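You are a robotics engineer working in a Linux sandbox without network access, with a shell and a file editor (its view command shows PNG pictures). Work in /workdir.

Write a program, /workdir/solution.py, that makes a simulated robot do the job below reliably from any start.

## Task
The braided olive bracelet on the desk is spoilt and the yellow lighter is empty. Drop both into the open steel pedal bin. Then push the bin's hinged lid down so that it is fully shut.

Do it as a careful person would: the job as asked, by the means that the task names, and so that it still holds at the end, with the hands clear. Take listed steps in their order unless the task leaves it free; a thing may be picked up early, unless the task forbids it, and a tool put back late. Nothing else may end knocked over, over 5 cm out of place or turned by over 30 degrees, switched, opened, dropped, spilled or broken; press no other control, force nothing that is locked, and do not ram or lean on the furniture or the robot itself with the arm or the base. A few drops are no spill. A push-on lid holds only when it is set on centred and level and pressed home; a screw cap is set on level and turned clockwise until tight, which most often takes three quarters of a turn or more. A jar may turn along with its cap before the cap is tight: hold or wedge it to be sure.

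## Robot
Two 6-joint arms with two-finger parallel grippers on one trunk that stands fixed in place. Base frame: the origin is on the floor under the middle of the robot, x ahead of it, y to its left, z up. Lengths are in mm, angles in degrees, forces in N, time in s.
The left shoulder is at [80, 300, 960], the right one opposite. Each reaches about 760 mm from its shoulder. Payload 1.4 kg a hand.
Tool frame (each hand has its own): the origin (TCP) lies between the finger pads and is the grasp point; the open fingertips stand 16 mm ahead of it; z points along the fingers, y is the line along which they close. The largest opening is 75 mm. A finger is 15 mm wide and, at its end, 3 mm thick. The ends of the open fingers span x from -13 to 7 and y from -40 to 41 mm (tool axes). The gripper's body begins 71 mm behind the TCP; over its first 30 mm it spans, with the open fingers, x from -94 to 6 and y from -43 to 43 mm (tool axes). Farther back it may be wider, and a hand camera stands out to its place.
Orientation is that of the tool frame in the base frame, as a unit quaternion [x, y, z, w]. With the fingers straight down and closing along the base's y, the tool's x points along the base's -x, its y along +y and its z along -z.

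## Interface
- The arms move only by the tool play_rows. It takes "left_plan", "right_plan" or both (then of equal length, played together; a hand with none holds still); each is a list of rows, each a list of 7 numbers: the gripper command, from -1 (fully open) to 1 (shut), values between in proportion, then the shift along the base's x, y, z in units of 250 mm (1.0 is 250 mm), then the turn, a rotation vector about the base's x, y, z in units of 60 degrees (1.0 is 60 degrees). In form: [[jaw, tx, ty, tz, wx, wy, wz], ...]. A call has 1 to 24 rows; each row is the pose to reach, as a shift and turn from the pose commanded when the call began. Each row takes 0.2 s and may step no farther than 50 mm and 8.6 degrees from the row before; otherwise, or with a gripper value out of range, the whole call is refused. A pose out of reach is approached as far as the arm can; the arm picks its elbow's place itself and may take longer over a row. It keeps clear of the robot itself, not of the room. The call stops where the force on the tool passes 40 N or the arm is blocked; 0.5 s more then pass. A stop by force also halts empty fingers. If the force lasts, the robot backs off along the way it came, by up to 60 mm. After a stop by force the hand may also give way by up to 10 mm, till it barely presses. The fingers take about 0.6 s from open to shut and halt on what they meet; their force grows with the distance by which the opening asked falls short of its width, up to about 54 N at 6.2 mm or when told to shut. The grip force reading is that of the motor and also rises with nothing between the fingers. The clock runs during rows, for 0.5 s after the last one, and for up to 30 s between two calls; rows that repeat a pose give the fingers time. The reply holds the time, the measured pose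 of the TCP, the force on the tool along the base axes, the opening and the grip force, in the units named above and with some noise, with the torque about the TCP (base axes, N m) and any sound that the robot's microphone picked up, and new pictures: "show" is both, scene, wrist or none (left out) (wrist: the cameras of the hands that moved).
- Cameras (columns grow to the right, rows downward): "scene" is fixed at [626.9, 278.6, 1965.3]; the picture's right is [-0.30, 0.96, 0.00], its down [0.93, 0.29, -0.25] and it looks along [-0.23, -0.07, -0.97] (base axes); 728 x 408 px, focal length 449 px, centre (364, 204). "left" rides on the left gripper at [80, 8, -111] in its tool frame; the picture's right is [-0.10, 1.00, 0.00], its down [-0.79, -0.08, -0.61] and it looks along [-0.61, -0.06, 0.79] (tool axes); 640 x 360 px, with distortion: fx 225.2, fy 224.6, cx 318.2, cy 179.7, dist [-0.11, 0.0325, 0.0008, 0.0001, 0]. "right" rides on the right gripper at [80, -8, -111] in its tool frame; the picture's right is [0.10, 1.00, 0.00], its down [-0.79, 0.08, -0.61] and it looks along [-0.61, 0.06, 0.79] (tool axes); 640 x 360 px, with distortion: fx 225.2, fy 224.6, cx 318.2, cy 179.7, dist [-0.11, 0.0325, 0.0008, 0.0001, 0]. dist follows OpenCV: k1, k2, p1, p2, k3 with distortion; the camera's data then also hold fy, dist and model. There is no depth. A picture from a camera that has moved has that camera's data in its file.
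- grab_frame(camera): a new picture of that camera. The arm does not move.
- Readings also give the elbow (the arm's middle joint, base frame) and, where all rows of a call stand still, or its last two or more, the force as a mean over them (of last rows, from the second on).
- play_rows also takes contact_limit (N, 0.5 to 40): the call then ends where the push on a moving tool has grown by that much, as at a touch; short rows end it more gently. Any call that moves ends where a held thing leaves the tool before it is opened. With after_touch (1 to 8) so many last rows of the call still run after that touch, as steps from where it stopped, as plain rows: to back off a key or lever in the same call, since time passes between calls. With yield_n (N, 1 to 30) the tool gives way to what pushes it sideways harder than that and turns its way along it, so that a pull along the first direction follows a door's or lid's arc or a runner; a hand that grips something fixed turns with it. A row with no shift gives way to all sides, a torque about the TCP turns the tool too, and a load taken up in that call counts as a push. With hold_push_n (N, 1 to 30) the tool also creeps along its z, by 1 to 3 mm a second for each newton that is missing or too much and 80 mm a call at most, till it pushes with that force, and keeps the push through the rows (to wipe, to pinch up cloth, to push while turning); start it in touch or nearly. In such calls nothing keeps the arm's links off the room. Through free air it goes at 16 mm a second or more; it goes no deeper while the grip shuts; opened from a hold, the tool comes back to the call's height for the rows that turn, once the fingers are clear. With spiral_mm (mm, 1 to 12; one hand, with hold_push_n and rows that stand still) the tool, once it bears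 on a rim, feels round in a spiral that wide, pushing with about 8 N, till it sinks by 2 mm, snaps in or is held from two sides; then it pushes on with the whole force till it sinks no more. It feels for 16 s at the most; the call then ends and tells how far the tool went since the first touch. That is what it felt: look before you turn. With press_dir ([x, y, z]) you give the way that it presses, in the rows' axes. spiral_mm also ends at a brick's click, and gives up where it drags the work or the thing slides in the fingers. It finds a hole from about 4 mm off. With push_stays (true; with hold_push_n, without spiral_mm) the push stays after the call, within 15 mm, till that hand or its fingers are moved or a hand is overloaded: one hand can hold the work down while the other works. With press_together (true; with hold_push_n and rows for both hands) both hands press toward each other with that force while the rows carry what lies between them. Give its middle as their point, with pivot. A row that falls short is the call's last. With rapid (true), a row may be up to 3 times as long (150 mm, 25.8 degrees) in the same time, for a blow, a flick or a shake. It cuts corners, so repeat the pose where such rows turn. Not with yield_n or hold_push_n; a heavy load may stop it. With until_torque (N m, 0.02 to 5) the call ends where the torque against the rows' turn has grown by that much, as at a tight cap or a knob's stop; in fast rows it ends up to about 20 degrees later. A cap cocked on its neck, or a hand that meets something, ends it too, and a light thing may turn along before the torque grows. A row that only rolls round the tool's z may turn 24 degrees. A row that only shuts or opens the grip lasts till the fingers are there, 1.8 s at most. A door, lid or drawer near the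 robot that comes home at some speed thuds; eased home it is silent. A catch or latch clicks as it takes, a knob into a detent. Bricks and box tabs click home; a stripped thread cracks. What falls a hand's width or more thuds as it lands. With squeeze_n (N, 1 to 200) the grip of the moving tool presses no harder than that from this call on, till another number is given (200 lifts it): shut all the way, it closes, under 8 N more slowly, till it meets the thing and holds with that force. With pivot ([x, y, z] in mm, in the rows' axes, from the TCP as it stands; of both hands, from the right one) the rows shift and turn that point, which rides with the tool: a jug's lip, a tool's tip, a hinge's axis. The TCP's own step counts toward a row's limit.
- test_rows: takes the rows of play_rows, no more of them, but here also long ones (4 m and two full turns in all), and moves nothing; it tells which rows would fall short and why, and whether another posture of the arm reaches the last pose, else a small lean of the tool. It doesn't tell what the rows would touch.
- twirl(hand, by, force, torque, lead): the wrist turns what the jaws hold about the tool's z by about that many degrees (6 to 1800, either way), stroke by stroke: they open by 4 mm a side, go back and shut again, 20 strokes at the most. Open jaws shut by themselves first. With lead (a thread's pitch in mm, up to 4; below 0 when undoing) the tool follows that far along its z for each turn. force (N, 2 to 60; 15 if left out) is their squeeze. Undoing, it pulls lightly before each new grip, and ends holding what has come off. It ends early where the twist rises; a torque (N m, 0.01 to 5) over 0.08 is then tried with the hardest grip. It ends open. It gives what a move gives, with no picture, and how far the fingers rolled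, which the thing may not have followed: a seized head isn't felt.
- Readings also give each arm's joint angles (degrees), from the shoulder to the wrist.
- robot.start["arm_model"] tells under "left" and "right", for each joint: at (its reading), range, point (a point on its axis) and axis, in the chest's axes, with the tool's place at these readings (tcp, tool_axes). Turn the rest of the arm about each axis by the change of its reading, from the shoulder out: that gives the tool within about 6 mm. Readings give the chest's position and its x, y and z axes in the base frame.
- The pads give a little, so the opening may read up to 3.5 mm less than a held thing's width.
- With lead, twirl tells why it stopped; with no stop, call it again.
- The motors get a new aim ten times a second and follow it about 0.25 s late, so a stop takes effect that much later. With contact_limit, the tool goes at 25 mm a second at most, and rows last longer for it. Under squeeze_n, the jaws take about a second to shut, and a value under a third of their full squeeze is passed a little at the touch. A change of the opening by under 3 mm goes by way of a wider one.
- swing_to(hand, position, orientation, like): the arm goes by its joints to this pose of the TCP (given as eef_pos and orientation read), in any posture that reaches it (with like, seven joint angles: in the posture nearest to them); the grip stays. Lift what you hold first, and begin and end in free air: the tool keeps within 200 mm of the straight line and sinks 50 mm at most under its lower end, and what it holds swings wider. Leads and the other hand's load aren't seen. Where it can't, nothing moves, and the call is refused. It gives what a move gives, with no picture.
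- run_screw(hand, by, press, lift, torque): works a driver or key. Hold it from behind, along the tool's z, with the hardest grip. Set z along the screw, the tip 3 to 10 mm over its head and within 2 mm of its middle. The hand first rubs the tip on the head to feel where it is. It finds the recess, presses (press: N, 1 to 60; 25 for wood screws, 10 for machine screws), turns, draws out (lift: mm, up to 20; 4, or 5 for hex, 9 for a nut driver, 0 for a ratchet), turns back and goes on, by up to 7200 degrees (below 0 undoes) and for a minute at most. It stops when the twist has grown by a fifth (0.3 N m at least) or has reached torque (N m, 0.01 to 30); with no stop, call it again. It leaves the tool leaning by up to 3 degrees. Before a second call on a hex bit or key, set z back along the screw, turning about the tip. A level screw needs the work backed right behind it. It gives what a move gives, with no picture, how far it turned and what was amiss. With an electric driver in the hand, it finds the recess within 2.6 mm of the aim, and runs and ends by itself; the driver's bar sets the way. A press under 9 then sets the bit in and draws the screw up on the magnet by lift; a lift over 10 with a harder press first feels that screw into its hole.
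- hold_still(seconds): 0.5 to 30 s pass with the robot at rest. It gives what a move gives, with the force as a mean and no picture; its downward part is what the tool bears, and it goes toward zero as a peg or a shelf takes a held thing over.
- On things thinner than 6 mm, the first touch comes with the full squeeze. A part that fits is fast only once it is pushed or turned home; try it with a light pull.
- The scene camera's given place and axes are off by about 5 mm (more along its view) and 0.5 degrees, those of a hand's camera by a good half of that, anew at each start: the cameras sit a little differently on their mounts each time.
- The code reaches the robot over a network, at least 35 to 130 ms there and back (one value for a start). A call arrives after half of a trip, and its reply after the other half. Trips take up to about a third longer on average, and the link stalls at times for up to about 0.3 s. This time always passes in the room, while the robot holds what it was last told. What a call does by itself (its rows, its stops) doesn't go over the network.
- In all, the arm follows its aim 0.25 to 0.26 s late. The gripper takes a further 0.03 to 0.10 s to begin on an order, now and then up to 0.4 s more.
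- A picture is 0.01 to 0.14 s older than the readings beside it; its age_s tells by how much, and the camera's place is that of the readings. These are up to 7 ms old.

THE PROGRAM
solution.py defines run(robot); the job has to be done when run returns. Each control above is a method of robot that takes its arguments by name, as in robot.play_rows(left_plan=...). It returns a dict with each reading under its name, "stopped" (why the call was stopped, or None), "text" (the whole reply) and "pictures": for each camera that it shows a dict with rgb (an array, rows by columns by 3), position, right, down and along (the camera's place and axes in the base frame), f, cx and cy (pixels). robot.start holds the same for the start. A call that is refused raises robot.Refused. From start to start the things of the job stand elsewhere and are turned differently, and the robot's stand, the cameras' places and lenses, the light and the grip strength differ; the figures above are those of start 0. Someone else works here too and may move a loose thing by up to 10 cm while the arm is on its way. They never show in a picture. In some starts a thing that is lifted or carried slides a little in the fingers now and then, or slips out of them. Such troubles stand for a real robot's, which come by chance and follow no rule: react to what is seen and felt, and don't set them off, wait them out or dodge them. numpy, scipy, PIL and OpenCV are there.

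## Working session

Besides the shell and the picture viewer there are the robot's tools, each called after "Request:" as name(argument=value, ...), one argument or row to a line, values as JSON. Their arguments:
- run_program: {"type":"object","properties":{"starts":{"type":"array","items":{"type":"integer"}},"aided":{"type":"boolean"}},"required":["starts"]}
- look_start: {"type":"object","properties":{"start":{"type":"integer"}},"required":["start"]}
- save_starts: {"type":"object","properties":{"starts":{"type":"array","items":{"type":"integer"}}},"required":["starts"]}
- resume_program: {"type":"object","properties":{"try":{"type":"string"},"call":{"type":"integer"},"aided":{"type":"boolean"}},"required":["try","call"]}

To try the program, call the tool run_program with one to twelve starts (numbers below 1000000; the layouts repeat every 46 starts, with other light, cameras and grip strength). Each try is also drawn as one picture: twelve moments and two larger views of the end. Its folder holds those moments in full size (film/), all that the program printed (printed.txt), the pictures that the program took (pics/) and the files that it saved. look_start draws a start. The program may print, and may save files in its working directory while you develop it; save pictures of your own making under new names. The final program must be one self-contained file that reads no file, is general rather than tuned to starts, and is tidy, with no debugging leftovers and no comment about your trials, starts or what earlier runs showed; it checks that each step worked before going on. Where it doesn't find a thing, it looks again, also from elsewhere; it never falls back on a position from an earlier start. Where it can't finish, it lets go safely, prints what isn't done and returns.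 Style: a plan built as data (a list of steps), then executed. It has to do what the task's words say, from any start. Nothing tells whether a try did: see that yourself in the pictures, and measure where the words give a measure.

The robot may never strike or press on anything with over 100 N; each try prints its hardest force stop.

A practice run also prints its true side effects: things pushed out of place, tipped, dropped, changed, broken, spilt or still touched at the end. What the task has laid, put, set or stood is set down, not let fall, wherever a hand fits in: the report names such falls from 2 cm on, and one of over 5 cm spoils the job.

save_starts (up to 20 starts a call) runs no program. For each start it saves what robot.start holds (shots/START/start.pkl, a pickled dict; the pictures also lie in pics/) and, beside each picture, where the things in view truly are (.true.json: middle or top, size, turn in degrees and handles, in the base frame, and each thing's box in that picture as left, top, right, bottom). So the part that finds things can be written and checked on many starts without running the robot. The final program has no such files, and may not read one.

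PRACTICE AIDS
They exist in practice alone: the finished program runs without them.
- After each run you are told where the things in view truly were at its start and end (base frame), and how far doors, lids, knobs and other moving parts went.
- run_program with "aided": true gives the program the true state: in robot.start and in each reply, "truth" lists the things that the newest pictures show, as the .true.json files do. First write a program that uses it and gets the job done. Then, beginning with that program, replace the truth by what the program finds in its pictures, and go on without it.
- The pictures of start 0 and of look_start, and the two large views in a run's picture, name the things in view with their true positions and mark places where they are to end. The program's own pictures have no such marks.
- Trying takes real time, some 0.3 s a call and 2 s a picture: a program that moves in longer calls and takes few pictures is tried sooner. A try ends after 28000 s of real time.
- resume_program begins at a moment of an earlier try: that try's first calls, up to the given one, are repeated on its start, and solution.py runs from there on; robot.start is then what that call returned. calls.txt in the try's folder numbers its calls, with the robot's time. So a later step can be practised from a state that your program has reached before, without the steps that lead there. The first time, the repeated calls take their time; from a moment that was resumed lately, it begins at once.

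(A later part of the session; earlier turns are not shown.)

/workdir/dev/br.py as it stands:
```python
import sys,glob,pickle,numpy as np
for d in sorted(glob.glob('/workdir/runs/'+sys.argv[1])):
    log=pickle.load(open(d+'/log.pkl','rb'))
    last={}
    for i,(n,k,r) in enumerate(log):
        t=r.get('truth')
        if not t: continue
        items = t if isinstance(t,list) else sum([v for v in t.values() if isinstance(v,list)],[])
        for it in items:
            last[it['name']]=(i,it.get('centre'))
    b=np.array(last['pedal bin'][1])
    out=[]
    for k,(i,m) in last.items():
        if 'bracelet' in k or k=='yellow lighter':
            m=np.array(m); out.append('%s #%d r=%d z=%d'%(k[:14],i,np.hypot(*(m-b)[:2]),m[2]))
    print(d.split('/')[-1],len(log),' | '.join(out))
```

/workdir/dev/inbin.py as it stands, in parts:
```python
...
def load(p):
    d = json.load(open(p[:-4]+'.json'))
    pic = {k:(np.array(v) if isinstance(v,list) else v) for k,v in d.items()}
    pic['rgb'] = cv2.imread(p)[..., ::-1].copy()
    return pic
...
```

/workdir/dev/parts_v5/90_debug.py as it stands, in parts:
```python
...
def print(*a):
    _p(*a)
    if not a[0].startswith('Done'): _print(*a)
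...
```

```bash
cd /workdir/dev; python3 br.py '026*'; python3 summ.py '026*' | cut -c1-330 | head -90
```

```text
026_start104190 62 olive bracelet #50 r=61 z=514 | yellow lighter #61 r=60 z=518 | bracelet tail #26 r=92 z=515
026_start180281 66 olive bracelet #65 r=86 z=553 | yellow lighter #65 r=66 z=510 | bracelet tail #62 r=92 z=549
026_start226127 59 olive bracelet #47 r=31 z=516 | yellow lighter #58 r=38 z=510 | bracelet tail #46 r=45 z=506
026_start238143 63 olive bracelet #62 r=7 z=515 | yellow lighter #62 r=12 z=519 | bracelet tail #25 r=83 z=507
026_start475165 60 olive bracelet #50 r=6 z=513 | yellow lighter #59 r=11 z=519 | bracelet tail #24 r=84 z=508
026_start671814 58 olive bracelet #25 r=80 z=551 | yellow lighter #57 r=19 z=510 | bracelet tail #25 r=92 z=548
026_start712886 63 olive bracelet #52 r=35 z=516 | yellow lighter #62 r=74 z=521 | bracelet tail #42 r=79 z=508
026_start782468 57 olive bracelet #56 r=94 z=559 | yellow lighter #56 r=74 z=510 | bracelet tail #24 r=98 z=530
026_start83 59 olive bracelet #46 r=17 z=514 | yellow lighter #58 r=16 z=527 | bracelet tail #20 r=35 z=883
026_start850425 61 olive bracelet #50 r=61 z=516 | yellow lighter #60 r=15 z=519 | bracelet tail #28 r=93 z=514
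026_start855997 61 olive bracelet #49 r=16 z=512 | yellow lighter #60 r=94 z=544 | bracelet tail #42 r=47 z=515
026_start86 66 olive bracelet #65 r=59 z=514 | yellow lighter #65 r=25 z=510 | bracelet tail #63 r=87 z=511
== 026_start104190
  S.bin(506,236)1.05 
   S.sp(222,690)0.70 S.br(133,579)0.40 LOOK S.br(132,572)0.95 Gl[l18 c0 s-15 r55] w.br(126,564,-8)1.10 Gl[l18 c0 s0 r51] w.br(127,565,-8)1.12 m3/5 <dz8 F5> m0/0 GAP4.6 <letgo held [502, 251, 905] off 15 lean 10 yz 00> w.brIN(507,300)1.07 S.br(23,541)0.02 
   S.li(212,403)1.15 Gl[l-23 c-5 s0 r29] w.li(215,403,-16)1.60 Gl[l-23 c-6 s5 r30] w.li(217,399,-8)1.78 m2/3 <dz4 F8> m0/0 GAP23.6 <letgo held [502, 250, 904] off 14 lean 10 yz 0.18> THUD S.li(260,665)0.16 
   S.br(142,311)0.05 S.li(261,666)0.16 
   <push right elbow [51, 39] lean [65, 70]> THUD S.bin(618,116)0.17 
   <push left elbow [51, 78] lean [50, 30]> <dz5 F8> S.bin(619,116)0.16 
   <cpu 27>
== 026_start180281
  S.bin(479,-154)1.19 
   S.sp(598,360)0.61 S.br(638,417)0.10 LOOK S.br(463,334)0.71 Gl[l11 c0 s0 r56] w.br(468,335,+0)1.12 Gl[l18 c0 s0 r57] w.br(466,335,+0)1.17 m5/8 <dz3 F8> m0/1 GAP5.9 <letgo held [490, -138, 937] off 19 lean 30 yz 0.44> w.brIN(599,-268)0.36 shake S.br(639,417)0.10 
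   S.li(566,129)0.82 Gl[l24 c0 s0 r69] w.li(576,121,+8)1.80 Gl[l24 c0 s5 r66] w.li(572,123,+8)1.59 m1/1 <dz6 F6> m3/4 GAP23.7 <letgo held [487, -144, 900] off 12 lean 40 yz 0.33> THUD S.li(464,21)0.12 
   S.br(637,417)0.10 S.li(468,21)0.10 
   <push right elbow [97, 101] lean [65, 60]> THUD S.bin(445,-280)0.15 
   <push right elbow [56, 61] lean [20, 20]> <dz10 F5> S.bin(445,-279)0.15 
   <cpu 25>
== 026_start226127
  S.bin(524,238)0.96 
   S.sp(239,681)0.69 S.br(130,541)0.82 Gl[l24 c0 s0 r61] w.br(139,518,+0)1.26 Gl[l24 c0 s0 r59] w.br(131,522,+0)1.30 m5/7 <dz2 F16> m0/0 GAP5.0 <letgo held [521, 252, 936] off 15 lean 9 yz -0.17> THUD S.br(305,715)0.31 
   S.li(377,503)1.07 Gl[l0 c0 s0 r74] w.li(370,485,-16)1.45 Gl[l0 c0 s0 r74] w.li(376,493,-16)1.49 m3/8 <dz1 F7> m0/1 GAP23.4 <letgo held [524, 248, 903] off 11 lean 10 yz -0.18> THUD S.li(241,636)0.13 
   S.br(305,714)0.31 S.li(242,636)0.13 
   <push right elbow [68, 29] lean [80, 70]> THUD S.bin(625,110)0.22 
   <push left elbow [46, 80] lean [35, 30]> <dz-5 F7> S.bin(626,110)0.23 
   <cpu 25>
== 026_start238143
  S.bin(533,-192)1.25 
   S.sp(653,325)0.68 S.br(622,465)0.76 Gl[l29 c0 s0 r65] w.br(615,454,-16)1.31 Gl[l29 c0 s0 r69] w.br(612,456,-8)1.34 m0/1 <dz-2 F8> m0/2 GAP7.0 <letgo held [542, -182, 934] off 13 lean 50 yz -0.38> THUD S.br(644,636)0.02 
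   S.li(660,71)0.97 Gl[l41 c-6 s-45 r47] w.li(656,71,-8)1.25 Gl[l41 c-6 s-40 r47] w.li(663,72,-8)1.25 m0/6 <dz-2 F7> m2/4 GAP23.2 <letgo held [539, -179, 908] off 14 lean 60 yz -0.43> THUD S.li(602,-16)0.09 
   S.br(644,636)0.02 S.li(602,-15)0.08 
   <push right elbow [80, 86] lean [65, 60]> THUD S.bin(504,-315)0.14 
   <push right elbow [68, 43] lean [35, 20]> <dz8 F8> S.bin(504,-315)0.14 
   <cpu 20>
== 026_start475165
  S.bin(479,-159)1.12 
   S.sp(599,360)0.57 S.br(495,392)0.64 Gl[l-6 c0 s0 r58] w.br(489,402,-8)0.96 Gl[l-6 c0 s0 r68] w.br(490,402,-8)1.02 m0/3 <dz0 F6> m0/0 GAP6.0 <letgo held [487, -149, 929] off 12 lean 30 yz -0.50> w.brIN(481,-155)2.00 S.br(410,606)0.27 
   S.li(452,279)0.74 Gl[l11 c0 s-5 r56] w.li(457,283,-8)1.61 Gl[l11 c3 s-5 r56] w.li(460,281,-8)1.67 m0/3 <dz-1 F11> m0/0 GAP23.6 <letgo held [485, -149, 898] off 11 lean 29 yz 0.50> THUD S.li(472,20)0.09 
   S.br(410,606)0.26 S.li(468,19)0.09 
   <push right elbow [96, 102] lean [65, 60]> THUD S.bin(436,-285)0.18 
   <push right elbow [57, 62] lean [20, 20]> <dz13 F6> S.bin(437,-285)0.18 
   <cpu 22>
== 026_start671814
  S.bin(479,-146)1.09 
   S.sp(598,371)0.66 S.br(494,403)0.66 Gl[l-6 c0 s0 r58] w.br(499,401,-8)0.92 Gl[l-11 c-5 s0 r60] w.br(496,404,-8)0.96 m6/7 <dz2 F5> m0/0 GAP6.1 <letgo held [487, -137, 931] off 11 lean 20 yz -0.34> w.brIN(525,-86)0.54 S.br(418,616)0.27 
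   S.li(403,152)0.71 Gl[l0 c0 s-5 r74] w.li(410,144,-16)1.69 Gl[l0 c0 s-5 r73] w.li(407,150,-16)1.76 m6/8 <dz2 F9> m0/0 GAP23.5 <letgo held [475, -126, 909] off 20 lean 30 yz -0.51> THUD S.li(325,-7)0.12 
   S.br(418,616)0.27 S.li(467,31)0.09 
   <push right elbow [95, 101] lean [65, 60]> THUD S.bin(437,-269)0.17 
   <push right elbow [55, 60] lean [20, 20]> <dz3 F7> S.bin(436,-269)0.17 
   <cpu 24>
== 026_start712886
  S.bin(475,-141)1.35 
   S.br(459,352)0.79 LOOK w.sp(587,364)0.60 Gl[l29 c-5 s0 r55] w.br(467,337,-16)1.27 Gl[l23 c-5 s0 r53] w.br(461,340,-8)1.23 Gl[l11 c-4 s0 r55] w.br(466,344,-16)1.27 m5/5 <dz0 F6> m0/0 GAP5.5 <letgo held [481, -132, 929] off 11 lean 20 yz -0.34> THUD S.br(385,166)0.02 
   S.li(409,182)0.98 Gl[l0 c0 s0 r73] w.li(415,181,-16)1.89 Gl[l0 c0 s0 r74] w.li(417,183,-16)2.13 m2/3 <dz-1 F6> m2/2 GAP23.4 <letgo held [480, -129, 908] off 12 lean 30 yz -0.51> THUD S.li(509,37)0.09 
   S.br(273,307)0.14 S.li(525,34)0.08 
   <push right elbow [124, 118] lean [65, 60]> THUD S.bin(570,-251)0.03 
   <push right elbow [56, 60] lean [20, 20]> <dz4 F7> S.bin(570,-251)0.03 
   <cpu 23>
== 026_start782468
  S.bin(580,-151)1.20 
   S.sp(704,371)0.60 S.br(648,512)0.84 Gl[l36 c0 s0 r59] w.br(643,509,-8)1.22 Gl[l36 c0 s0 r59] w.br(643,510,-8)1.30 m3/5 <dz5 F5> m0/3 GAP6.6 <letgo held [587, -142, 931] off 11 lean 49 yz -0.38> THUD S.br(673,689)0.06 
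   S.li(458,223)0.94 Gl[l0 c0 s0 r73] w.li(457,222,-8)1.20 Gl[l0 c0 s0 r74] w.li(460,221,-8)1.90 m1/3 <dz0 F5> m1/3 GAP23.4 <letgo held [586, -142, 931] off 10 lean 60 yz -00> THUD S.li(645,28)0.13 
   S.br(673,689)0.05 S.li(414,19)0.20 
   <push right elbow [132, 96] lean [80, 60]> THUD S.bin(527,-273)0.17 
   <push right elbow [61, 50] lean [35, 30]> <dz5 F5> S.bin(527,-273)0.17 
   <cpu 26>
== 026_start83
  S.bin(511,230)1.06 
   S.sp(230,680)0.57 S.br(114,541)0.90 Gl[l18 c0 s0 r60] w.br(146,522,+0)1.17 Gl[l30 c0 s0 r59] w.br(139,525,+0)1.24 m3/4 <dz2 F16> m0/0 GAP5.8 <letgo held [503, 246, 937] off 17 lean 9 yz -0.17> THUD S.br(400,100)0.00 
   S.li(365,499)0.67 Gl[l0 c0 s0 r74] w.li(375,490,-16)1.41 Gl[l0 c0 s0 r74] w.li(380,500,-16)1.54 m0/8 <dz1 F6> m1/3 GAP23.4 <letgo held [509, 245, 909] off 14 lean 10 yz -0.18> THUD S.li(185,678)0.09 
   S.br(155,291)0.02 S.li(344,310)0.10 
   <push right elbow [50, 39] lean [65, 70]> THUD S.bin(613,105)0.11 
   <push left elbow [48, 76] lean [50, 30]> <dz-3 F9> S.bin(613,105)0.11 
   <cpu 23>
== 026_start850425
  S.bin(477,194)1.08 
   S.sp(197,646)0.71 S.br(167,445)0.14 LOOK S.br(97,513)0.90 Gl[l24 c0 s0 r47] w.br(90,518,-8)1.16 Gl[l30 c0 s0 r56] w.br(93,519,-8)1.23 m1/5 <dz6 F15> m0/0 GAP5.3 <letgo held [473, 209, 935] off 15 lean 9 yz -0.17> w.brIN(467,261)1.10 S.br(232,447)0.00 
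   S.li(224,414)1.23 Gl[l-23 c6 s20 r44] w.li(222,418,-16)1.72 Gl[l-23 c6 s25 r44] w.li(225,419,-8)1.47 m3/5 <dz3 F8> m0/0 GAP23.8 <letgo held [473, 207, 935] off 13 lean 9 yz -0.16> THUD S.li(231,616)0.14 
   S.br(21,536)0.20 S.li(478,437)0.11 
   <push right elbow [65, 47] lean [65, 60]> THUD S.bin(597,84)0.19 
   <push left elbow [68, 101] lean [35, 30]> <dz4 F10> S.bin(597,84)0.19 
   <cpu 24>
== 026_start855997
  S.bin(649,-206)1.17 
   S.sp(369,251)0.61 S.br(275,200)0.83 Gl[l-17 c-5 s-15 r50] w.br(266,196,-16)0.92 Gl[l-17 c-5 s-15 r44] w.br(263,201,-16)1.02 m0/2 <dz0 F7> m0/1 GAP5.5 <letgo held [640, -196, 962] off 13 lean 79 yz 0.48> THUD S.br(360,315)0.01 
   S.li(516,44)1.34 Gl[l23 c3 s5 r69] w.li(521,42,+0)1.69 Gl[l23 c2 s5 r68] w.li(516,40,+0)1.96 m4/8 <dz4 F10> m0/0 GAP23.7 <letgo held [637, -184, 928] off 25 lean 80 yz -0.49> THUD S.li(411,228)0.13 
   S.br(180,232)0.39 S.li(174,239)0.21 
   <push right elbow [81, 103] lean [80, 70]> THUD S.bin(776,-302)0.24 
   <push right elbow [36, 55] lean [50, 40]> <dz4 F7> S.bin(776,-302)0.24 
   <cpu 38>
== 026_start86
  S.bin(484,-200)1.38 
```

Request:
run_program(
  starts=[347276,30132,152957,133078,312117,944223,239767,920109,544013,934953,917789,30712],
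  aided=true,
)

```text
start 347276: the program ran to its end; ended at 109 s after 59 calls; force stops 0; side effects: none; picture: runs/027_start347276/film.png
truly, at the start (base frame, mm): olive bracelet with the bare white core middle [666.0, 512.0, 760.0], turned 64.0 degrees; pedal bin middle [580.0, -150.0, 652.0], turned 145.0 degrees; yellow lighter middle [502.0, 165.0, 756.0], turned 31.0 degrees; pedal bin lid middle [495.0, -271.0, 954.0], turned to 94.0 degrees (shut 0.0, open 94.0); cracked phone middle [491.0, 515.0, 754.0], turned -92.0 degrees; cord offcut middle [637.0, 647.0, 752.0]; bracelet tail middle [650.0, 389.0, 752.0]; olive spool middle [697.0, 367.0, 818.0], turned -90.0 degrees
truly, at the end (base frame, mm): pedal bin middle [580.0, -150.0, 652.0], turned 145.0 degrees; yellow lighter middle [570.0, -154.0, 523.0], turned 171.0 degrees; pedal bin lid middle [581.0, -149.0, 843.0], turned to -0.0 degrees (shut 0.0, open 94.0); cracked phone middle [491.0, 515.0, 754.0], turned -92.0 degrees; olive spool middle [697.0, 367.0, 818.0], turned -90.0 degrees
truly, parts that move: pedal bin lid turns from 0 (shut) to 94 (open) degrees: 94 at the start, -0 to 94 on the way, -0 at the end; lighter button slides from 0 (shut) to 4 (open) mm: -0 at the start, -0 to -0 on the way, -0 at the end; pedal turns from 0 (shut) to 6 (open) degrees: -0 at the start, -0 to -0 on the way, -0 at the end

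start 30132: the program ran to its end; ended at 137 s after 74 calls; force stops 0; side effects: none; picture: runs/027_start30132/film.png
truly, at the start (base frame, mm): olive bracelet with the bare white core middle [494.0, 397.0, 760.0], turned -90.0 degrees; pedal bin middle [480.0, -150.0, 652.0], turned 145.0 degrees; yellow lighter middle [341.0, 133.0, 756.0], turned -159.0 degrees; pedal bin lid middle [395.0, -271.0, 954.0], turned to 94.0 degrees (shut 0.0, open 94.0); cracked phone middle [391.0, 515.0, 754.0], turned -92.0 degrees; bracelet tail middle [453.0, 515.0, 752.0]; olive spool middle [597.0, 367.0, 818.0], turned -90.0 degrees; loose spool end middle [628.0, 317.0, 755.0]; lighter button middle [372.0, 151.0, 755.0], slid to -0.0 (shut 0.0, open 4.0); black chair middle [498.0, -215.0, 414.0], turned -180.0 degrees
truly, at the end (base frame, mm): pedal bin middle [480.0, -150.0, 652.0], turned 145.0 degrees; yellow lighter middle [506.0, -151.0, 510.0], turned -128.0 degrees; pedal bin lid middle [481.0, -149.0, 843.0], turned to -0.0 degrees (shut 0.0, open 94.0); cracked phone middle [391.0, 515.0, 754.0], turned -92.0 degrees; olive spool middle [597.0, 367.0, 818.0], turned -90.0 degrees; loose spool end middle [628.0, 317.0, 755.0]
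truly, parts that move: pedal bin lid turns from 0 (shut) to 94 (open) degrees: 94 at the start, -0 to 94 on the way, -0 at the end; lighter button slides from 0 (shut) to 4 (open) mm: -0 at the start, -0 to -0 on the way, -0 at the end; pedal turns from 0 (shut) to 6 (open) degrees: -0 at the start, -0 to -0 on the way, -0 at the end
Trying again: the yellow lighter is not where the hand was aiming.

start 152957: the program ran to its end; ended at 112 s after 64 calls; force stops 0; side effects: none; picture: runs/027_start152957/film.png
truly, at the start (base frame, mm): olive bracelet with the bare white core middle [461.0, 341.0, 760.0], turned -8.0 degrees; pedal bin middle [480.0, -150.0, 652.0], turned 145.0 degrees; yellow lighter middle [568.0, 133.0, 756.0], turned 116.0 degrees; pedal bin lid middle [397.0, -269.0, 954.0], turned to 92.7 degrees (shut 0.0, open 94.0); bracelet tail middle [340.0, 316.0, 748.0]; olive spool middle [597.0, 367.0, 818.0], turned -90.0 degrees; cracked phone middle [391.0, 515.0, 754.0], turned -92.0 degrees; loose spool end middle [628.0, 317.0, 755.0]; cord offcut middle [537.0, 647.0, 752.0]; cord offcut middle [574.0, 643.0, 752.0]; black chair middle [498.0, -215.0, 414.0], turned -180.0 degrees
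truly, at the end (base frame, mm): pedal bin middle [480.0, -150.0, 652.0], turned 145.0 degrees; yellow lighter middle [527.0, -151.0, 516.0], turned 86.0 degrees; pedal bin lid middle [481.0, -149.0, 843.0], turned to -0.0 degrees (shut 0.0, open 94.0); cracked phone middle [391.0, 515.0, 754.0], turned -92.0 degrees; olive spool middle [597.0, 367.0, 818.0], turned -90.0 degrees
truly, parts that move: pedal bin lid turns from 0 (shut) to 94 (open) degrees: 92.7 at the start, -0 to 94 on the way, -0 at the end; lighter button slides from 0 (shut) to 4 (open) mm: -0 at the start, -0 to -0 on the way, -0 at the end; pedal turns from 0 (shut) to 6 (open) degrees: -0 at the start, -0 to -0 on the way, -0 at the end

start 133078: the program ran to its end; ended at 107 s after 58 calls; force stops 0; side effects: none; picture: runs/027_start133078/film.png
truly, at the start (base frame, mm): olive bracelet with the bare white core middle [143.0, 563.0, 760.0], turned -137.0 degrees; pedal bin middle [516.0, 233.0, 652.0], turned -170.0 degrees; yellow lighter middle [223.0, 398.0, 756.0], turned -48.0 degrees; pedal bin lid middle [542.0, 88.0, 954.0], turned to 94.0 degrees (shut 0.0, open 94.0); pedal middle [490.0, 381.0, 519.0], turned to -0.0 degrees (shut 0.0, open 6.0); loose spool end middle [291.0, 668.0, 755.0]; olive spool middle [233.0, 682.0, 818.0], turned -45.0 degrees; black chair middle [575.0, 200.0, 414.0], turned -135.0 degrees
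truly, at the end (base frame, mm): pedal bin middle [516.0, 233.0, 652.0], turned -170.0 degrees; yellow lighter middle [508.0, 238.0, 510.0], turned -76.0 degrees; pedal bin lid middle [516.0, 234.0, 843.0], turned to -0.0 degrees (shut 0.0, open 94.0); olive spool middle [233.0, 682.0, 818.0], turned -45.0 degrees; loose spool end middle [291.0, 668.0, 755.0]; cracked phone middle [-17.0, 640.0, 754.0], turned -47.0 degrees
truly, parts that move: pedal bin lid turns from 0 (shut) to 94 (open) degrees: 94 at the start, -0 to 94 on the way, -0 at the end; pedal turns from 0 (shut) to 6 (open) degrees: -0 at the start, -0 to -0 on the way, -0 at the end; lighter button slides from 0 (shut) to 4 (open) mm: -0 at the start, -0 to -0 on the way, -0 at the end

start 312117: the program ran to its end; ended at 111 s after 65 calls; force stops 0; side effects: none; picture: runs/027_start312117/film.png
truly, at the start (base frame, mm): olive bracelet with the bare white core middle [461.0, 341.0, 760.0], turned -8.0 degrees; pedal bin middle [480.0, -150.0, 652.0], turned 145.0 degrees; yellow lighter middle [568.0, 133.0, 756.0], turned 116.0 degrees; pedal bin lid middle [398.0, -268.0, 954.0], turned to 91.9 degrees (shut 0.0, open 94.0); bracelet tail middle [340.0, 316.0, 748.0]; olive spool middle [597.0, 367.0, 818.0], turned -90.0 degrees; cracked phone middle [391.0, 515.0, 754.0], turned -92.0 degrees; loose spool end middle [628.0, 317.0, 755.0]; cord offcut middle [537.0, 647.0, 752.0]; cord offcut middle [574.0, 643.0, 752.0]; black chair middle [498.0, -215.0, 414.0], turned -180.0 degrees
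truly, at the end (base frame, mm): pedal bin middle [480.0, -150.0, 652.0], turned 145.0 degrees; yellow lighter middle [497.0, -143.0, 510.0], turned 149.0 degrees; pedal bin lid middle [481.0, -149.0, 843.0], turned to -0.0 degrees (shut 0.0, open 94.0); cracked phone middle [391.0, 515.0, 754.0], turned -92.0 degrees; olive spool middle [597.0, 367.0, 818.0], turned -90.0 degrees
truly, parts that move: pedal bin lid turns from 0 (shut) to 94 (open) degrees: 91.9 at the start, -0 to 94 on the way, -0 at the end; pedal turns from 0 (shut) to 6 (open) degrees: -0 at the start, -0 to -0 on the way, -0 at the end; lighter button slides from 0 (shut) to 4 (open) mm: -0 at the start, -0 to -0 on the way, -0 at the end

start 944223: the program ran to its end; ended at 111 s after 61 calls; force stops 0; side effects: none; picture: runs/027_start944223/film.png
truly, at the start (base frame, mm): olive bracelet with the bare white core middle [544.0, 347.0, 760.0], turned -90.0 degrees; pedal bin middle [530.0, -200.0, 652.0], turned 145.0 degrees; yellow lighter middle [451.0, 39.0, 756.0], turned -160.0 degrees; pedal bin lid middle [445.0, -321.0, 954.0], turned to 94.0 degrees (shut 0.0, open 94.0); cracked phone middle [441.0, 465.0, 754.0], turned -92.0 degrees; bracelet tail middle [503.0, 465.0, 752.0]; cord offcut middle [587.0, 597.0, 752.0]; cord offcut middle [624.0, 593.0, 752.0]; olive spool middle [647.0, 317.0, 818.0], turned -90.0 degrees; loose spool end middle [678.0, 267.0, 755.0]
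truly, at the end (base frame, mm): pedal bin middle [530.0, -200.0, 652.0], turned 145.0 degrees; yellow lighter middle [582.0, -236.0, 522.0], turned -74.0 degrees; pedal bin lid middle [531.0, -199.0, 843.0], turned to -0.0 degrees (shut 0.0, open 94.0); cracked phone middle [441.0, 465.0, 754.0], turned -92.0 degrees; olive spool middle [647.0, 317.0, 818.0], turned -90.0 degrees
truly, parts that move: pedal bin lid turns from 0 (shut) to 94 (open) degrees: 94 at the start, -0 to 94 on the way, -0 at the end; lighter button slides from 0 (shut) to 4 (open) mm: -0 at the start, -0 to -0 on the way, -0 at the end; pedal turns from 0 (shut) to 6 (open) degrees: -0 at the start, -0 to -0 on the way, -0 at the end

start 239767: the program ran to its end; ended at 105 s after 63 calls; force stops 0; side effects: none; picture: runs/027_start239767/film.png
truly, at the start (base frame, mm): olive bracelet with the bare white core middle [634.0, 455.0, 760.0], turned -150.0 degrees; pedal bin middle [530.0, -200.0, 652.0], turned 145.0 degrees; yellow lighter middle [614.0, 32.0, 756.0], turned 110.0 degrees; pedal bin lid middle [445.0, -321.0, 954.0], turned to 94.0 degrees (shut 0.0, open 94.0); cracked phone middle [441.0, 465.0, 754.0], turned -92.0 degrees; cord offcut middle [587.0, 597.0, 752.0]; olive spool middle [647.0, 317.0, 818.0], turned -90.0 degrees; bracelet tail middle [714.0, 550.0, 752.0]; loose spool end middle [678.0, 267.0, 755.0]
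truly, at the end (base frame, mm): pedal bin middle [530.0, -200.0, 652.0], turned 145.0 degrees; yellow lighter middle [538.0, -200.0, 522.0], turned 133.0 degrees; pedal bin lid middle [531.0, -199.0, 843.0], turned to -0.0 degrees (shut 0.0, open 94.0); cracked phone middle [441.0, 465.0, 754.0], turned -92.0 degrees; olive spool middle [647.0, 317.0, 818.0], turned -90.0 degrees
truly, parts that move: pedal bin lid turns from 0 (shut) to 94 (open) degrees: 94 at the start, -0 to 94 on the way, -0 at the end; pedal turns from 0 (shut) to 6 (open) degrees: -0 at the start, -0 to -0 on the way, -0 at the end; lighter button slides from 0 (shut) to 4 (open) mm: -0 at the start, -0 to -0 on the way, -0 at the end

start 920109: the program ran to its end; ended at 107 s after 68 calls; force stops 0; side effects: none; picture: runs/027_start920109/film.png
truly, at the start (base frame, mm): olive bracelet with the bare white core middle [471.0, 362.0, 760.0], turned 2.0 degrees; pedal bin middle [530.0, -150.0, 652.0], turned 145.0 degrees; yellow lighter middle [645.0, 141.0, 756.0], turned 35.0 degrees; pedal bin lid middle [445.0, -271.0, 954.0], turned to 94.0 degrees (shut 0.0, open 94.0); bracelet tail middle [366.0, 318.0, 736.0]; cracked phone middle [441.0, 515.0, 754.0], turned -92.0 degrees; olive spool middle [647.0, 367.0, 818.0], turned -90.0 degrees; cord offcut middle [587.0, 647.0, 752.0]; cord offcut middle [624.0, 643.0, 752.0]; black chair middle [548.0, -215.0, 414.0], turned -180.0 degrees
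truly, at the end (base frame, mm): pedal bin middle [530.0, -150.0, 652.0], turned 145.0 degrees; yellow lighter middle [567.0, -134.0, 510.0], turned 2.0 degrees; pedal bin lid middle [531.0, -149.0, 843.0], turned to -0.0 degrees (shut 0.0, open 94.0); cracked phone middle [441.0, 515.0, 754.0], turned -92.0 degrees; olive spool middle [647.0, 367.0, 818.0], turned -90.0 degrees; loose spool end middle [678.0, 317.0, 755.0]
truly, parts that move: pedal bin lid turns from 0 (shut) to 94 (open) degrees: 94 at the start, -0 to 94 on the way, -0 at the end; lighter button slides from 0 (shut) to 4 (open) mm: -0 at the start, -0 to -0 on the way, -0 at the end

start 544013: the program ran to its end; ended at 104 s after 61 calls; force stops 0; side effects: none; picture: runs/027_start544013/film.png
truly, at the start (base frame, mm): olive bracelet with the bare white core middle [471.0, 362.0, 760.0], turned 2.0 degrees; pedal bin middle [530.0, -150.0, 652.0], turned 145.0 degrees; yellow lighter middle [645.0, 141.0, 756.0], turned 35.0 degrees; pedal bin lid middle [445.0, -271.0, 954.0], turned to 94.0 degrees (shut 0.0, open 94.0); bracelet tail middle [366.0, 318.0, 736.0]; cracked phone middle [441.0, 515.0, 754.0], turned -92.0 degrees; olive spool middle [647.0, 367.0, 818.0], turned -90.0 degrees; cord offcut middle [587.0, 647.0, 752.0]; cord offcut middle [624.0, 643.0, 752.0]; black chair middle [548.0, -215.0, 414.0], turned -180.0 degrees
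truly, at the end (base frame, mm): pedal bin middle [530.0, -150.0, 652.0], turned 145.0 degrees; yellow lighter middle [556.0, -147.0, 519.0], turned -19.0 degrees; pedal bin lid middle [531.0, -149.0, 843.0], turned to -0.0 degrees (shut 0.0, open 94.0); cracked phone middle [441.0, 515.0, 754.0], turned -92.0 degrees; olive spool middle [647.0, 367.0, 818.0], turned -90.0 degrees; loose spool end middle [678.0, 317.0, 755.0]
truly, parts that move: pedal bin lid turns from 0 (shut) to 94 (open) degrees: 94 at the start, -0 to 94 on the way, -0 at the end; lighter button slides from 0 (shut) to 4 (open) mm: -0 at the start, -0 to -0 on the way, -0 at the end

start 934953: the program ran to its end; ended at 106 s after 69 calls; force stops 0; side effects: none; picture: runs/027_start934953/film.png
truly, at the start (base frame, mm): olive bracelet with the bare white core middle [465.0, 303.0, 760.0], turned 174.0 degrees; pedal bin middle [530.0, -200.0, 652.0], turned 145.0 degrees; yellow lighter middle [654.0, 141.0, 756.0], turned -29.0 degrees; pedal bin lid middle [445.0, -321.0, 954.0], turned to 94.0 degrees (shut 0.0, open 94.0); bracelet tail middle [507.0, 414.0, 752.0]; cracked phone middle [441.0, 465.0, 754.0], turned -92.0 degrees; olive spool middle [647.0, 317.0, 818.0], turned -90.0 degrees; lighter button middle [619.0, 153.0, 755.0], slid to -0.0 (shut 0.0, open 4.0); loose spool end middle [678.0, 267.0, 755.0]; cord offcut middle [587.0, 597.0, 752.0]; cord offcut middle [624.0, 593.0, 752.0]
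truly, at the end (base frame, mm): pedal bin middle [530.0, -200.0, 652.0], turned 145.0 degrees; yellow lighter middle [548.0, -155.0, 520.0], turned -80.0 degrees; pedal bin lid middle [531.0, -199.0, 843.0], turned to -0.0 degrees (shut 0.0, open 94.0); cracked phone middle [441.0, 465.0, 754.0], turned -92.0 degrees; olive spool middle [647.0, 317.0, 818.0], turned -90.0 degrees; loose spool end middle [678.0, 267.0, 755.0]
truly, parts that move: pedal bin lid turns from 0 (shut) to 94 (open) degrees: 94 at the start, -0 to 94 on the way, -0 at the end; lighter button slides from 0 (shut) to 4 (open) mm: -0 at the start, -0 to -0 on the way, -0 at the end; pedal turns from 0 (shut) to 6 (open) degrees: -0 at the start, -0 to -0 on the way, -0 at the end

start 917789: the program ran to its end; ended at 125 s after 65 calls; force stops 0; side effects: none; picture: runs/027_start917789/film.png
truly, at the start (base frame, mm): olive bracelet with the bare white core middle [175.0, 595.0, 760.0], turned -45.0 degrees; pedal bin middle [552.0, 198.0, 652.0], turned -170.0 degrees; yellow lighter middle [383.0, 481.0, 756.0], turned -96.0 degrees; pedal bin lid middle [577.0, 52.0, 954.0], turned to 94.0 degrees (shut 0.0, open 94.0); bracelet tail middle [62.0, 648.0, 752.0]; cracked phone middle [19.0, 605.0, 754.0], turned -47.0 degrees; cord offcut middle [28.0, 802.0, 752.0]; olive spool middle [264.0, 651.0, 818.0], turned -49.0 degrees; cord offcut middle [58.0, 825.0, 752.0]
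truly, at the end (base frame, mm): pedal bin middle [552.0, 198.0, 652.0], turned -170.0 degrees; pedal bin lid middle [552.0, 199.0, 843.0], turned to -0.0 degrees (shut 0.0, open 94.0); olive spool middle [264.0, 651.0, 818.0], turned -49.0 degrees; cracked phone middle [15.0, 603.0, 754.0], turned -50.0 degrees
truly, parts that move: pedal bin lid turns from 0 (shut) to 94 (open) degrees: 94 at the start, -0 to 94 on the way, -0 at the end; lighter button slides from 0 (shut) to 4 (open) mm: -0 at the start, -0 to -0 on the way, -0 at the end; pedal turns from 0 (shut) to 6 (open) degrees: -0 at the start, -0 to -0 on the way, -0 at the end
Trying again: the olive bracelet is not where it was seen.

start 30712: the program ran to its end; ended at 97 s after 58 calls; force stops 0; side effects: none; picture: runs/027_start30712/film.png
truly, at the start (base frame, mm): olive bracelet with the bare white core middle [494.0, 397.0, 760.0], turned -90.0 degrees; pedal bin middle [480.0, -150.0, 652.0], turned 145.0 degrees; yellow lighter middle [403.0, 144.0, 756.0], turned 88.0 degrees; pedal bin lid middle [395.0, -271.0, 954.0], turned to 94.0 degrees (shut 0.0, open 94.0); cracked phone middle [391.0, 515.0, 754.0], turned -92.0 degrees; bracelet tail middle [453.0, 515.0, 752.0]; olive spool middle [597.0, 367.0, 818.0], turned -90.0 degrees; black chair middle [498.0, -215.0, 414.0], turned -180.0 degrees; lighter button middle [408.0, 108.0, 755.0], slid to -0.0 (shut 0.0, open 4.0)
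truly, at the end (base frame, mm): pedal bin middle [480.0, -150.0, 652.0], turned 145.0 degrees; yellow lighter middle [498.0, -164.0, 510.0], turned 10.0 degrees; pedal bin lid middle [481.0, -149.0, 843.0], turned to -0.0 degrees (shut 0.0, open 94.0); cracked phone middle [391.0, 515.0, 754.0], turned -92.0 degrees; olive spool middle [597.0, 367.0, 818.0], turned -90.0 degrees; loose spool end middle [628.0, 317.0, 755.0]
truly, parts that move: pedal bin lid turns from 0 (shut) to 94 (open) degrees: 94 at the start, -0 to 94 on the way, -0 at the end; lighter button slides from 0 (shut) to 4 (open) mm: -0 at the start, -0 to -0 on the way, -0 at the end; pedal turns from 0 (shut) to 6 (open) degrees: -0 at the start, -0 to -0 on the way, -0 at the end
```

```bash
cd /workdir/dev; python3 br.py '027*'; grep -H -v '^Done' ../runs/027*/printed.txt
```

```text
027_start133078 59 olive bracelet #48 r=80 z=549 | yellow lighter #58 r=9 z=510 | bracelet tail #25 r=91 z=545
027_start152957 65 olive bracelet #64 r=36 z=516 | yellow lighter #64 r=47 z=516 | bracelet tail #62 r=80 z=506
027_start239767 64 olive bracelet #63 r=41 z=514 | yellow lighter #63 r=8 z=522 | bracelet tail #26 r=89 z=508
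027_start30132 75 olive bracelet #74 r=84 z=552 | yellow lighter #74 r=26 z=510 | bracelet tail #72 r=80 z=551
027_start30712 59 olive bracelet #48 r=56 z=516 | yellow lighter #58 r=22 z=510 | bracelet tail #25 r=96 z=512
027_start312117 66 olive bracelet #65 r=78 z=548 | yellow lighter #65 r=18 z=510 | bracelet tail #63 r=93 z=541
027_start347276 60 olive bracelet #59 r=50 z=516 | yellow lighter #59 r=10 z=523 | bracelet tail #57 r=100 z=514
027_start544013 62 olive bracelet #50 r=19 z=516 | yellow lighter #61 r=26 z=519 | bracelet tail #25 r=45 z=509
027_start917789 66 olive bracelet #27 r=81 z=550 | yellow lighter #46 r=17 z=510 | bracelet tail #27 r=93 z=547
027_start920109 69 olive bracelet #57 r=59 z=513 | yellow lighter #68 r=40 z=510 | bracelet tail #33 r=72 z=512
027_start934953 70 olive bracelet #69 r=60 z=516 | yellow lighter #69 r=48 z=520 | bracelet tail #49 r=94 z=514
027_start944223 62 olive bracelet #61 r=46 z=512 | yellow lighter #61 r=63 z=522 | bracelet tail #25 r=88 z=510
../runs/027_start30132/printed.txt:Trying again: the yellow lighter is not where the hand was aiming.
../runs/027_start917789/printed.txt:Trying again: the olive bracelet is not where it was seen.
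```

```bash
cd /workdir/dev; python3 summ.py '027_start917789' | cut -c1-520; python3 - <<'EOF'
import pickle
log=pickle.load(open('/workdir/runs/027_start917789/log.pkl','rb'))
last=None
for k,(n,a,r) in enumerate(log):
    for t in r.get('truth',[]):
        if t['name']=='cracked phone':
            c=(t['centre'],t['yaw'])
            if c!=last: print(k,n,c,r.get('left_eef_pos'),r.get('left_finger_gap')); last=c
EOF
sed -n 8,32p ../runs/027_start917789/dbg.txt | cut -c1-150
```

```text
== 027_start917789
  S.bin(548,198)1.14 
   S.sp(259,649)0.63 S.br(177,595)0.62 Gl[l32 c5 s0 r49] w.br(184,564,-8)1.14 Gl[l-12 c0 s0 r62] w.br(187,565,-16)0.95 Gl[l-12 c0 s0 r60] w.br(186,570,-16)0.92 m2/3 <dz3 F14> m0/0 GAP5.9 <letgo held [542, 212, 936] off 14 lean 10 yz -0.19> w.brIN(530,313)0.73 S.br(150,362)0.04 
   S.li(379,478)0.94 Gl[l0 c0 s0 r71] w.li(377,466,-16)1.52 Gl[l0 c0 s0 r73] w.li(385,472,-16)2.21 m10/11 w.li(384,472,-16)2.14 m0/3 <dz1 F6> m0/0 GAP23.7 <letgo held [545, 212, 908] off 14 lean 10 yz -0.19> THUD S.li(415,316)0.12 
   S.br(341,240)0.52 Gl[l6 c0 s0 r54] w.br(385,343,+16)0.20 <Trying again: the olive bracelet is not where it was seen.> S.br(150,361)0.04 S.li(404,304)0.20 
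   <push right elbow [42, 39] lean [65, 70]> THUD S.bin(649,78)0.23 
   <push left elbow [46, 82] lean [35, 30]> <dz-3 F5> S.bin(649,77)0.24 
   <cpu 39>
0 start ([19.0, 605.0, 754.0], -47.0) [86.1, 642.8, 889.2] 75.1
17 play_rows ([15.0, 603.0, 754.0], -50.0) [156.8, 514.5, 768.2] 5.9
     see spool S [259.0, 649.0, 886.0] 0 0.63
     see bracelet S [177.0, 595.0, 762.0] 100 0.62
     grasp left [169.0, 541.0, 765.0] az -8 lean 32 cant 5 skew 0 gap 43 [77.0, 16.0, 131.0, 25.0, -32.0, 84.0] room 49
  #4 t=5 r n=4 travel<rest<take_turn [291, -300, 959] gap 75.1 F[5, 2, 3]  []
  #5 t=7 l n=6 travel<hover<come_over [123, 542, 890] gap 42.9 F[1, 2, 0]  []
  #6 grab_frame {'camera': 'left'} view<come_over<pick_up
     see bracelet w [184.0, 564.0, 754.0] 134 1.14
     grasp left [161.0, 525.0, 766.0] az -213 lean -12 cant 0 skew 0 gap 43 [82.0, 25.0, 120.0, 40.0, -11.0, -64.0] room 62
  #7 t=16 l n=20 travel<hover<come_over [148, 532, 907] gap 42.9 F[-1, -4, -1]  []
  #8 t=18 l n=7 travel<hover<come_over [149, 534, 890] gap 42.9 F[0, -1, 1]  []
  #9 grab_frame {'camera': 'left'} view<come_over<pick_up
     see bracelet w [187.0, 565.0, 746.0] 123 0.95
     grasp left [168.0, 522.0, 766.0] az -211 lean -12 cant 0 skew 0 gap 43 [81.0, 24.0, 121.0, 39.0, -11.0, -67.0] room 60
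  #10 t=23 l n=4 move<settle<close_in [166, 524, 818] gap 42.9 F[0, 0, 3]  []
  #11 grab_frame {'camera': 'left'} view<close_in<pick_up
     see bracelet w [186.0, 570.0, 746.0] 120 0.92
     mis 2/3
  #12 t=25 l n=3 move<touch_down<_touch [165, 527, 805] gap 42.9 F[0, -1, 1]  []
  #13 t=26 l n=3 move<touch_down<_touch [165, 529, 793] gap 42.9 F[1, 0, 4]  []
  #14 t=27 l n=3 move<touch_down<_touch [164, 529, 781] gap 42.9 F[1, 0, 2]  []
  #15 t=28 l n=3 move<touch_down<_touch [164, 528, 770] gap 42.9 F[0, 0, 4]  []
  #16 t=29 l n=3 move<touch_down<_touch [165, 528, 769] gap 42.9 F[-3, -1, 15]  []
     touch T [0.0, -0.0, 3.0] Fz 14.9
     mis 0/0
  #17 t=31 l n=2 set_fingers<pick_up<throw_away [157, 514, 768] gap 5.9 F[-7, -2, 16]  []
```

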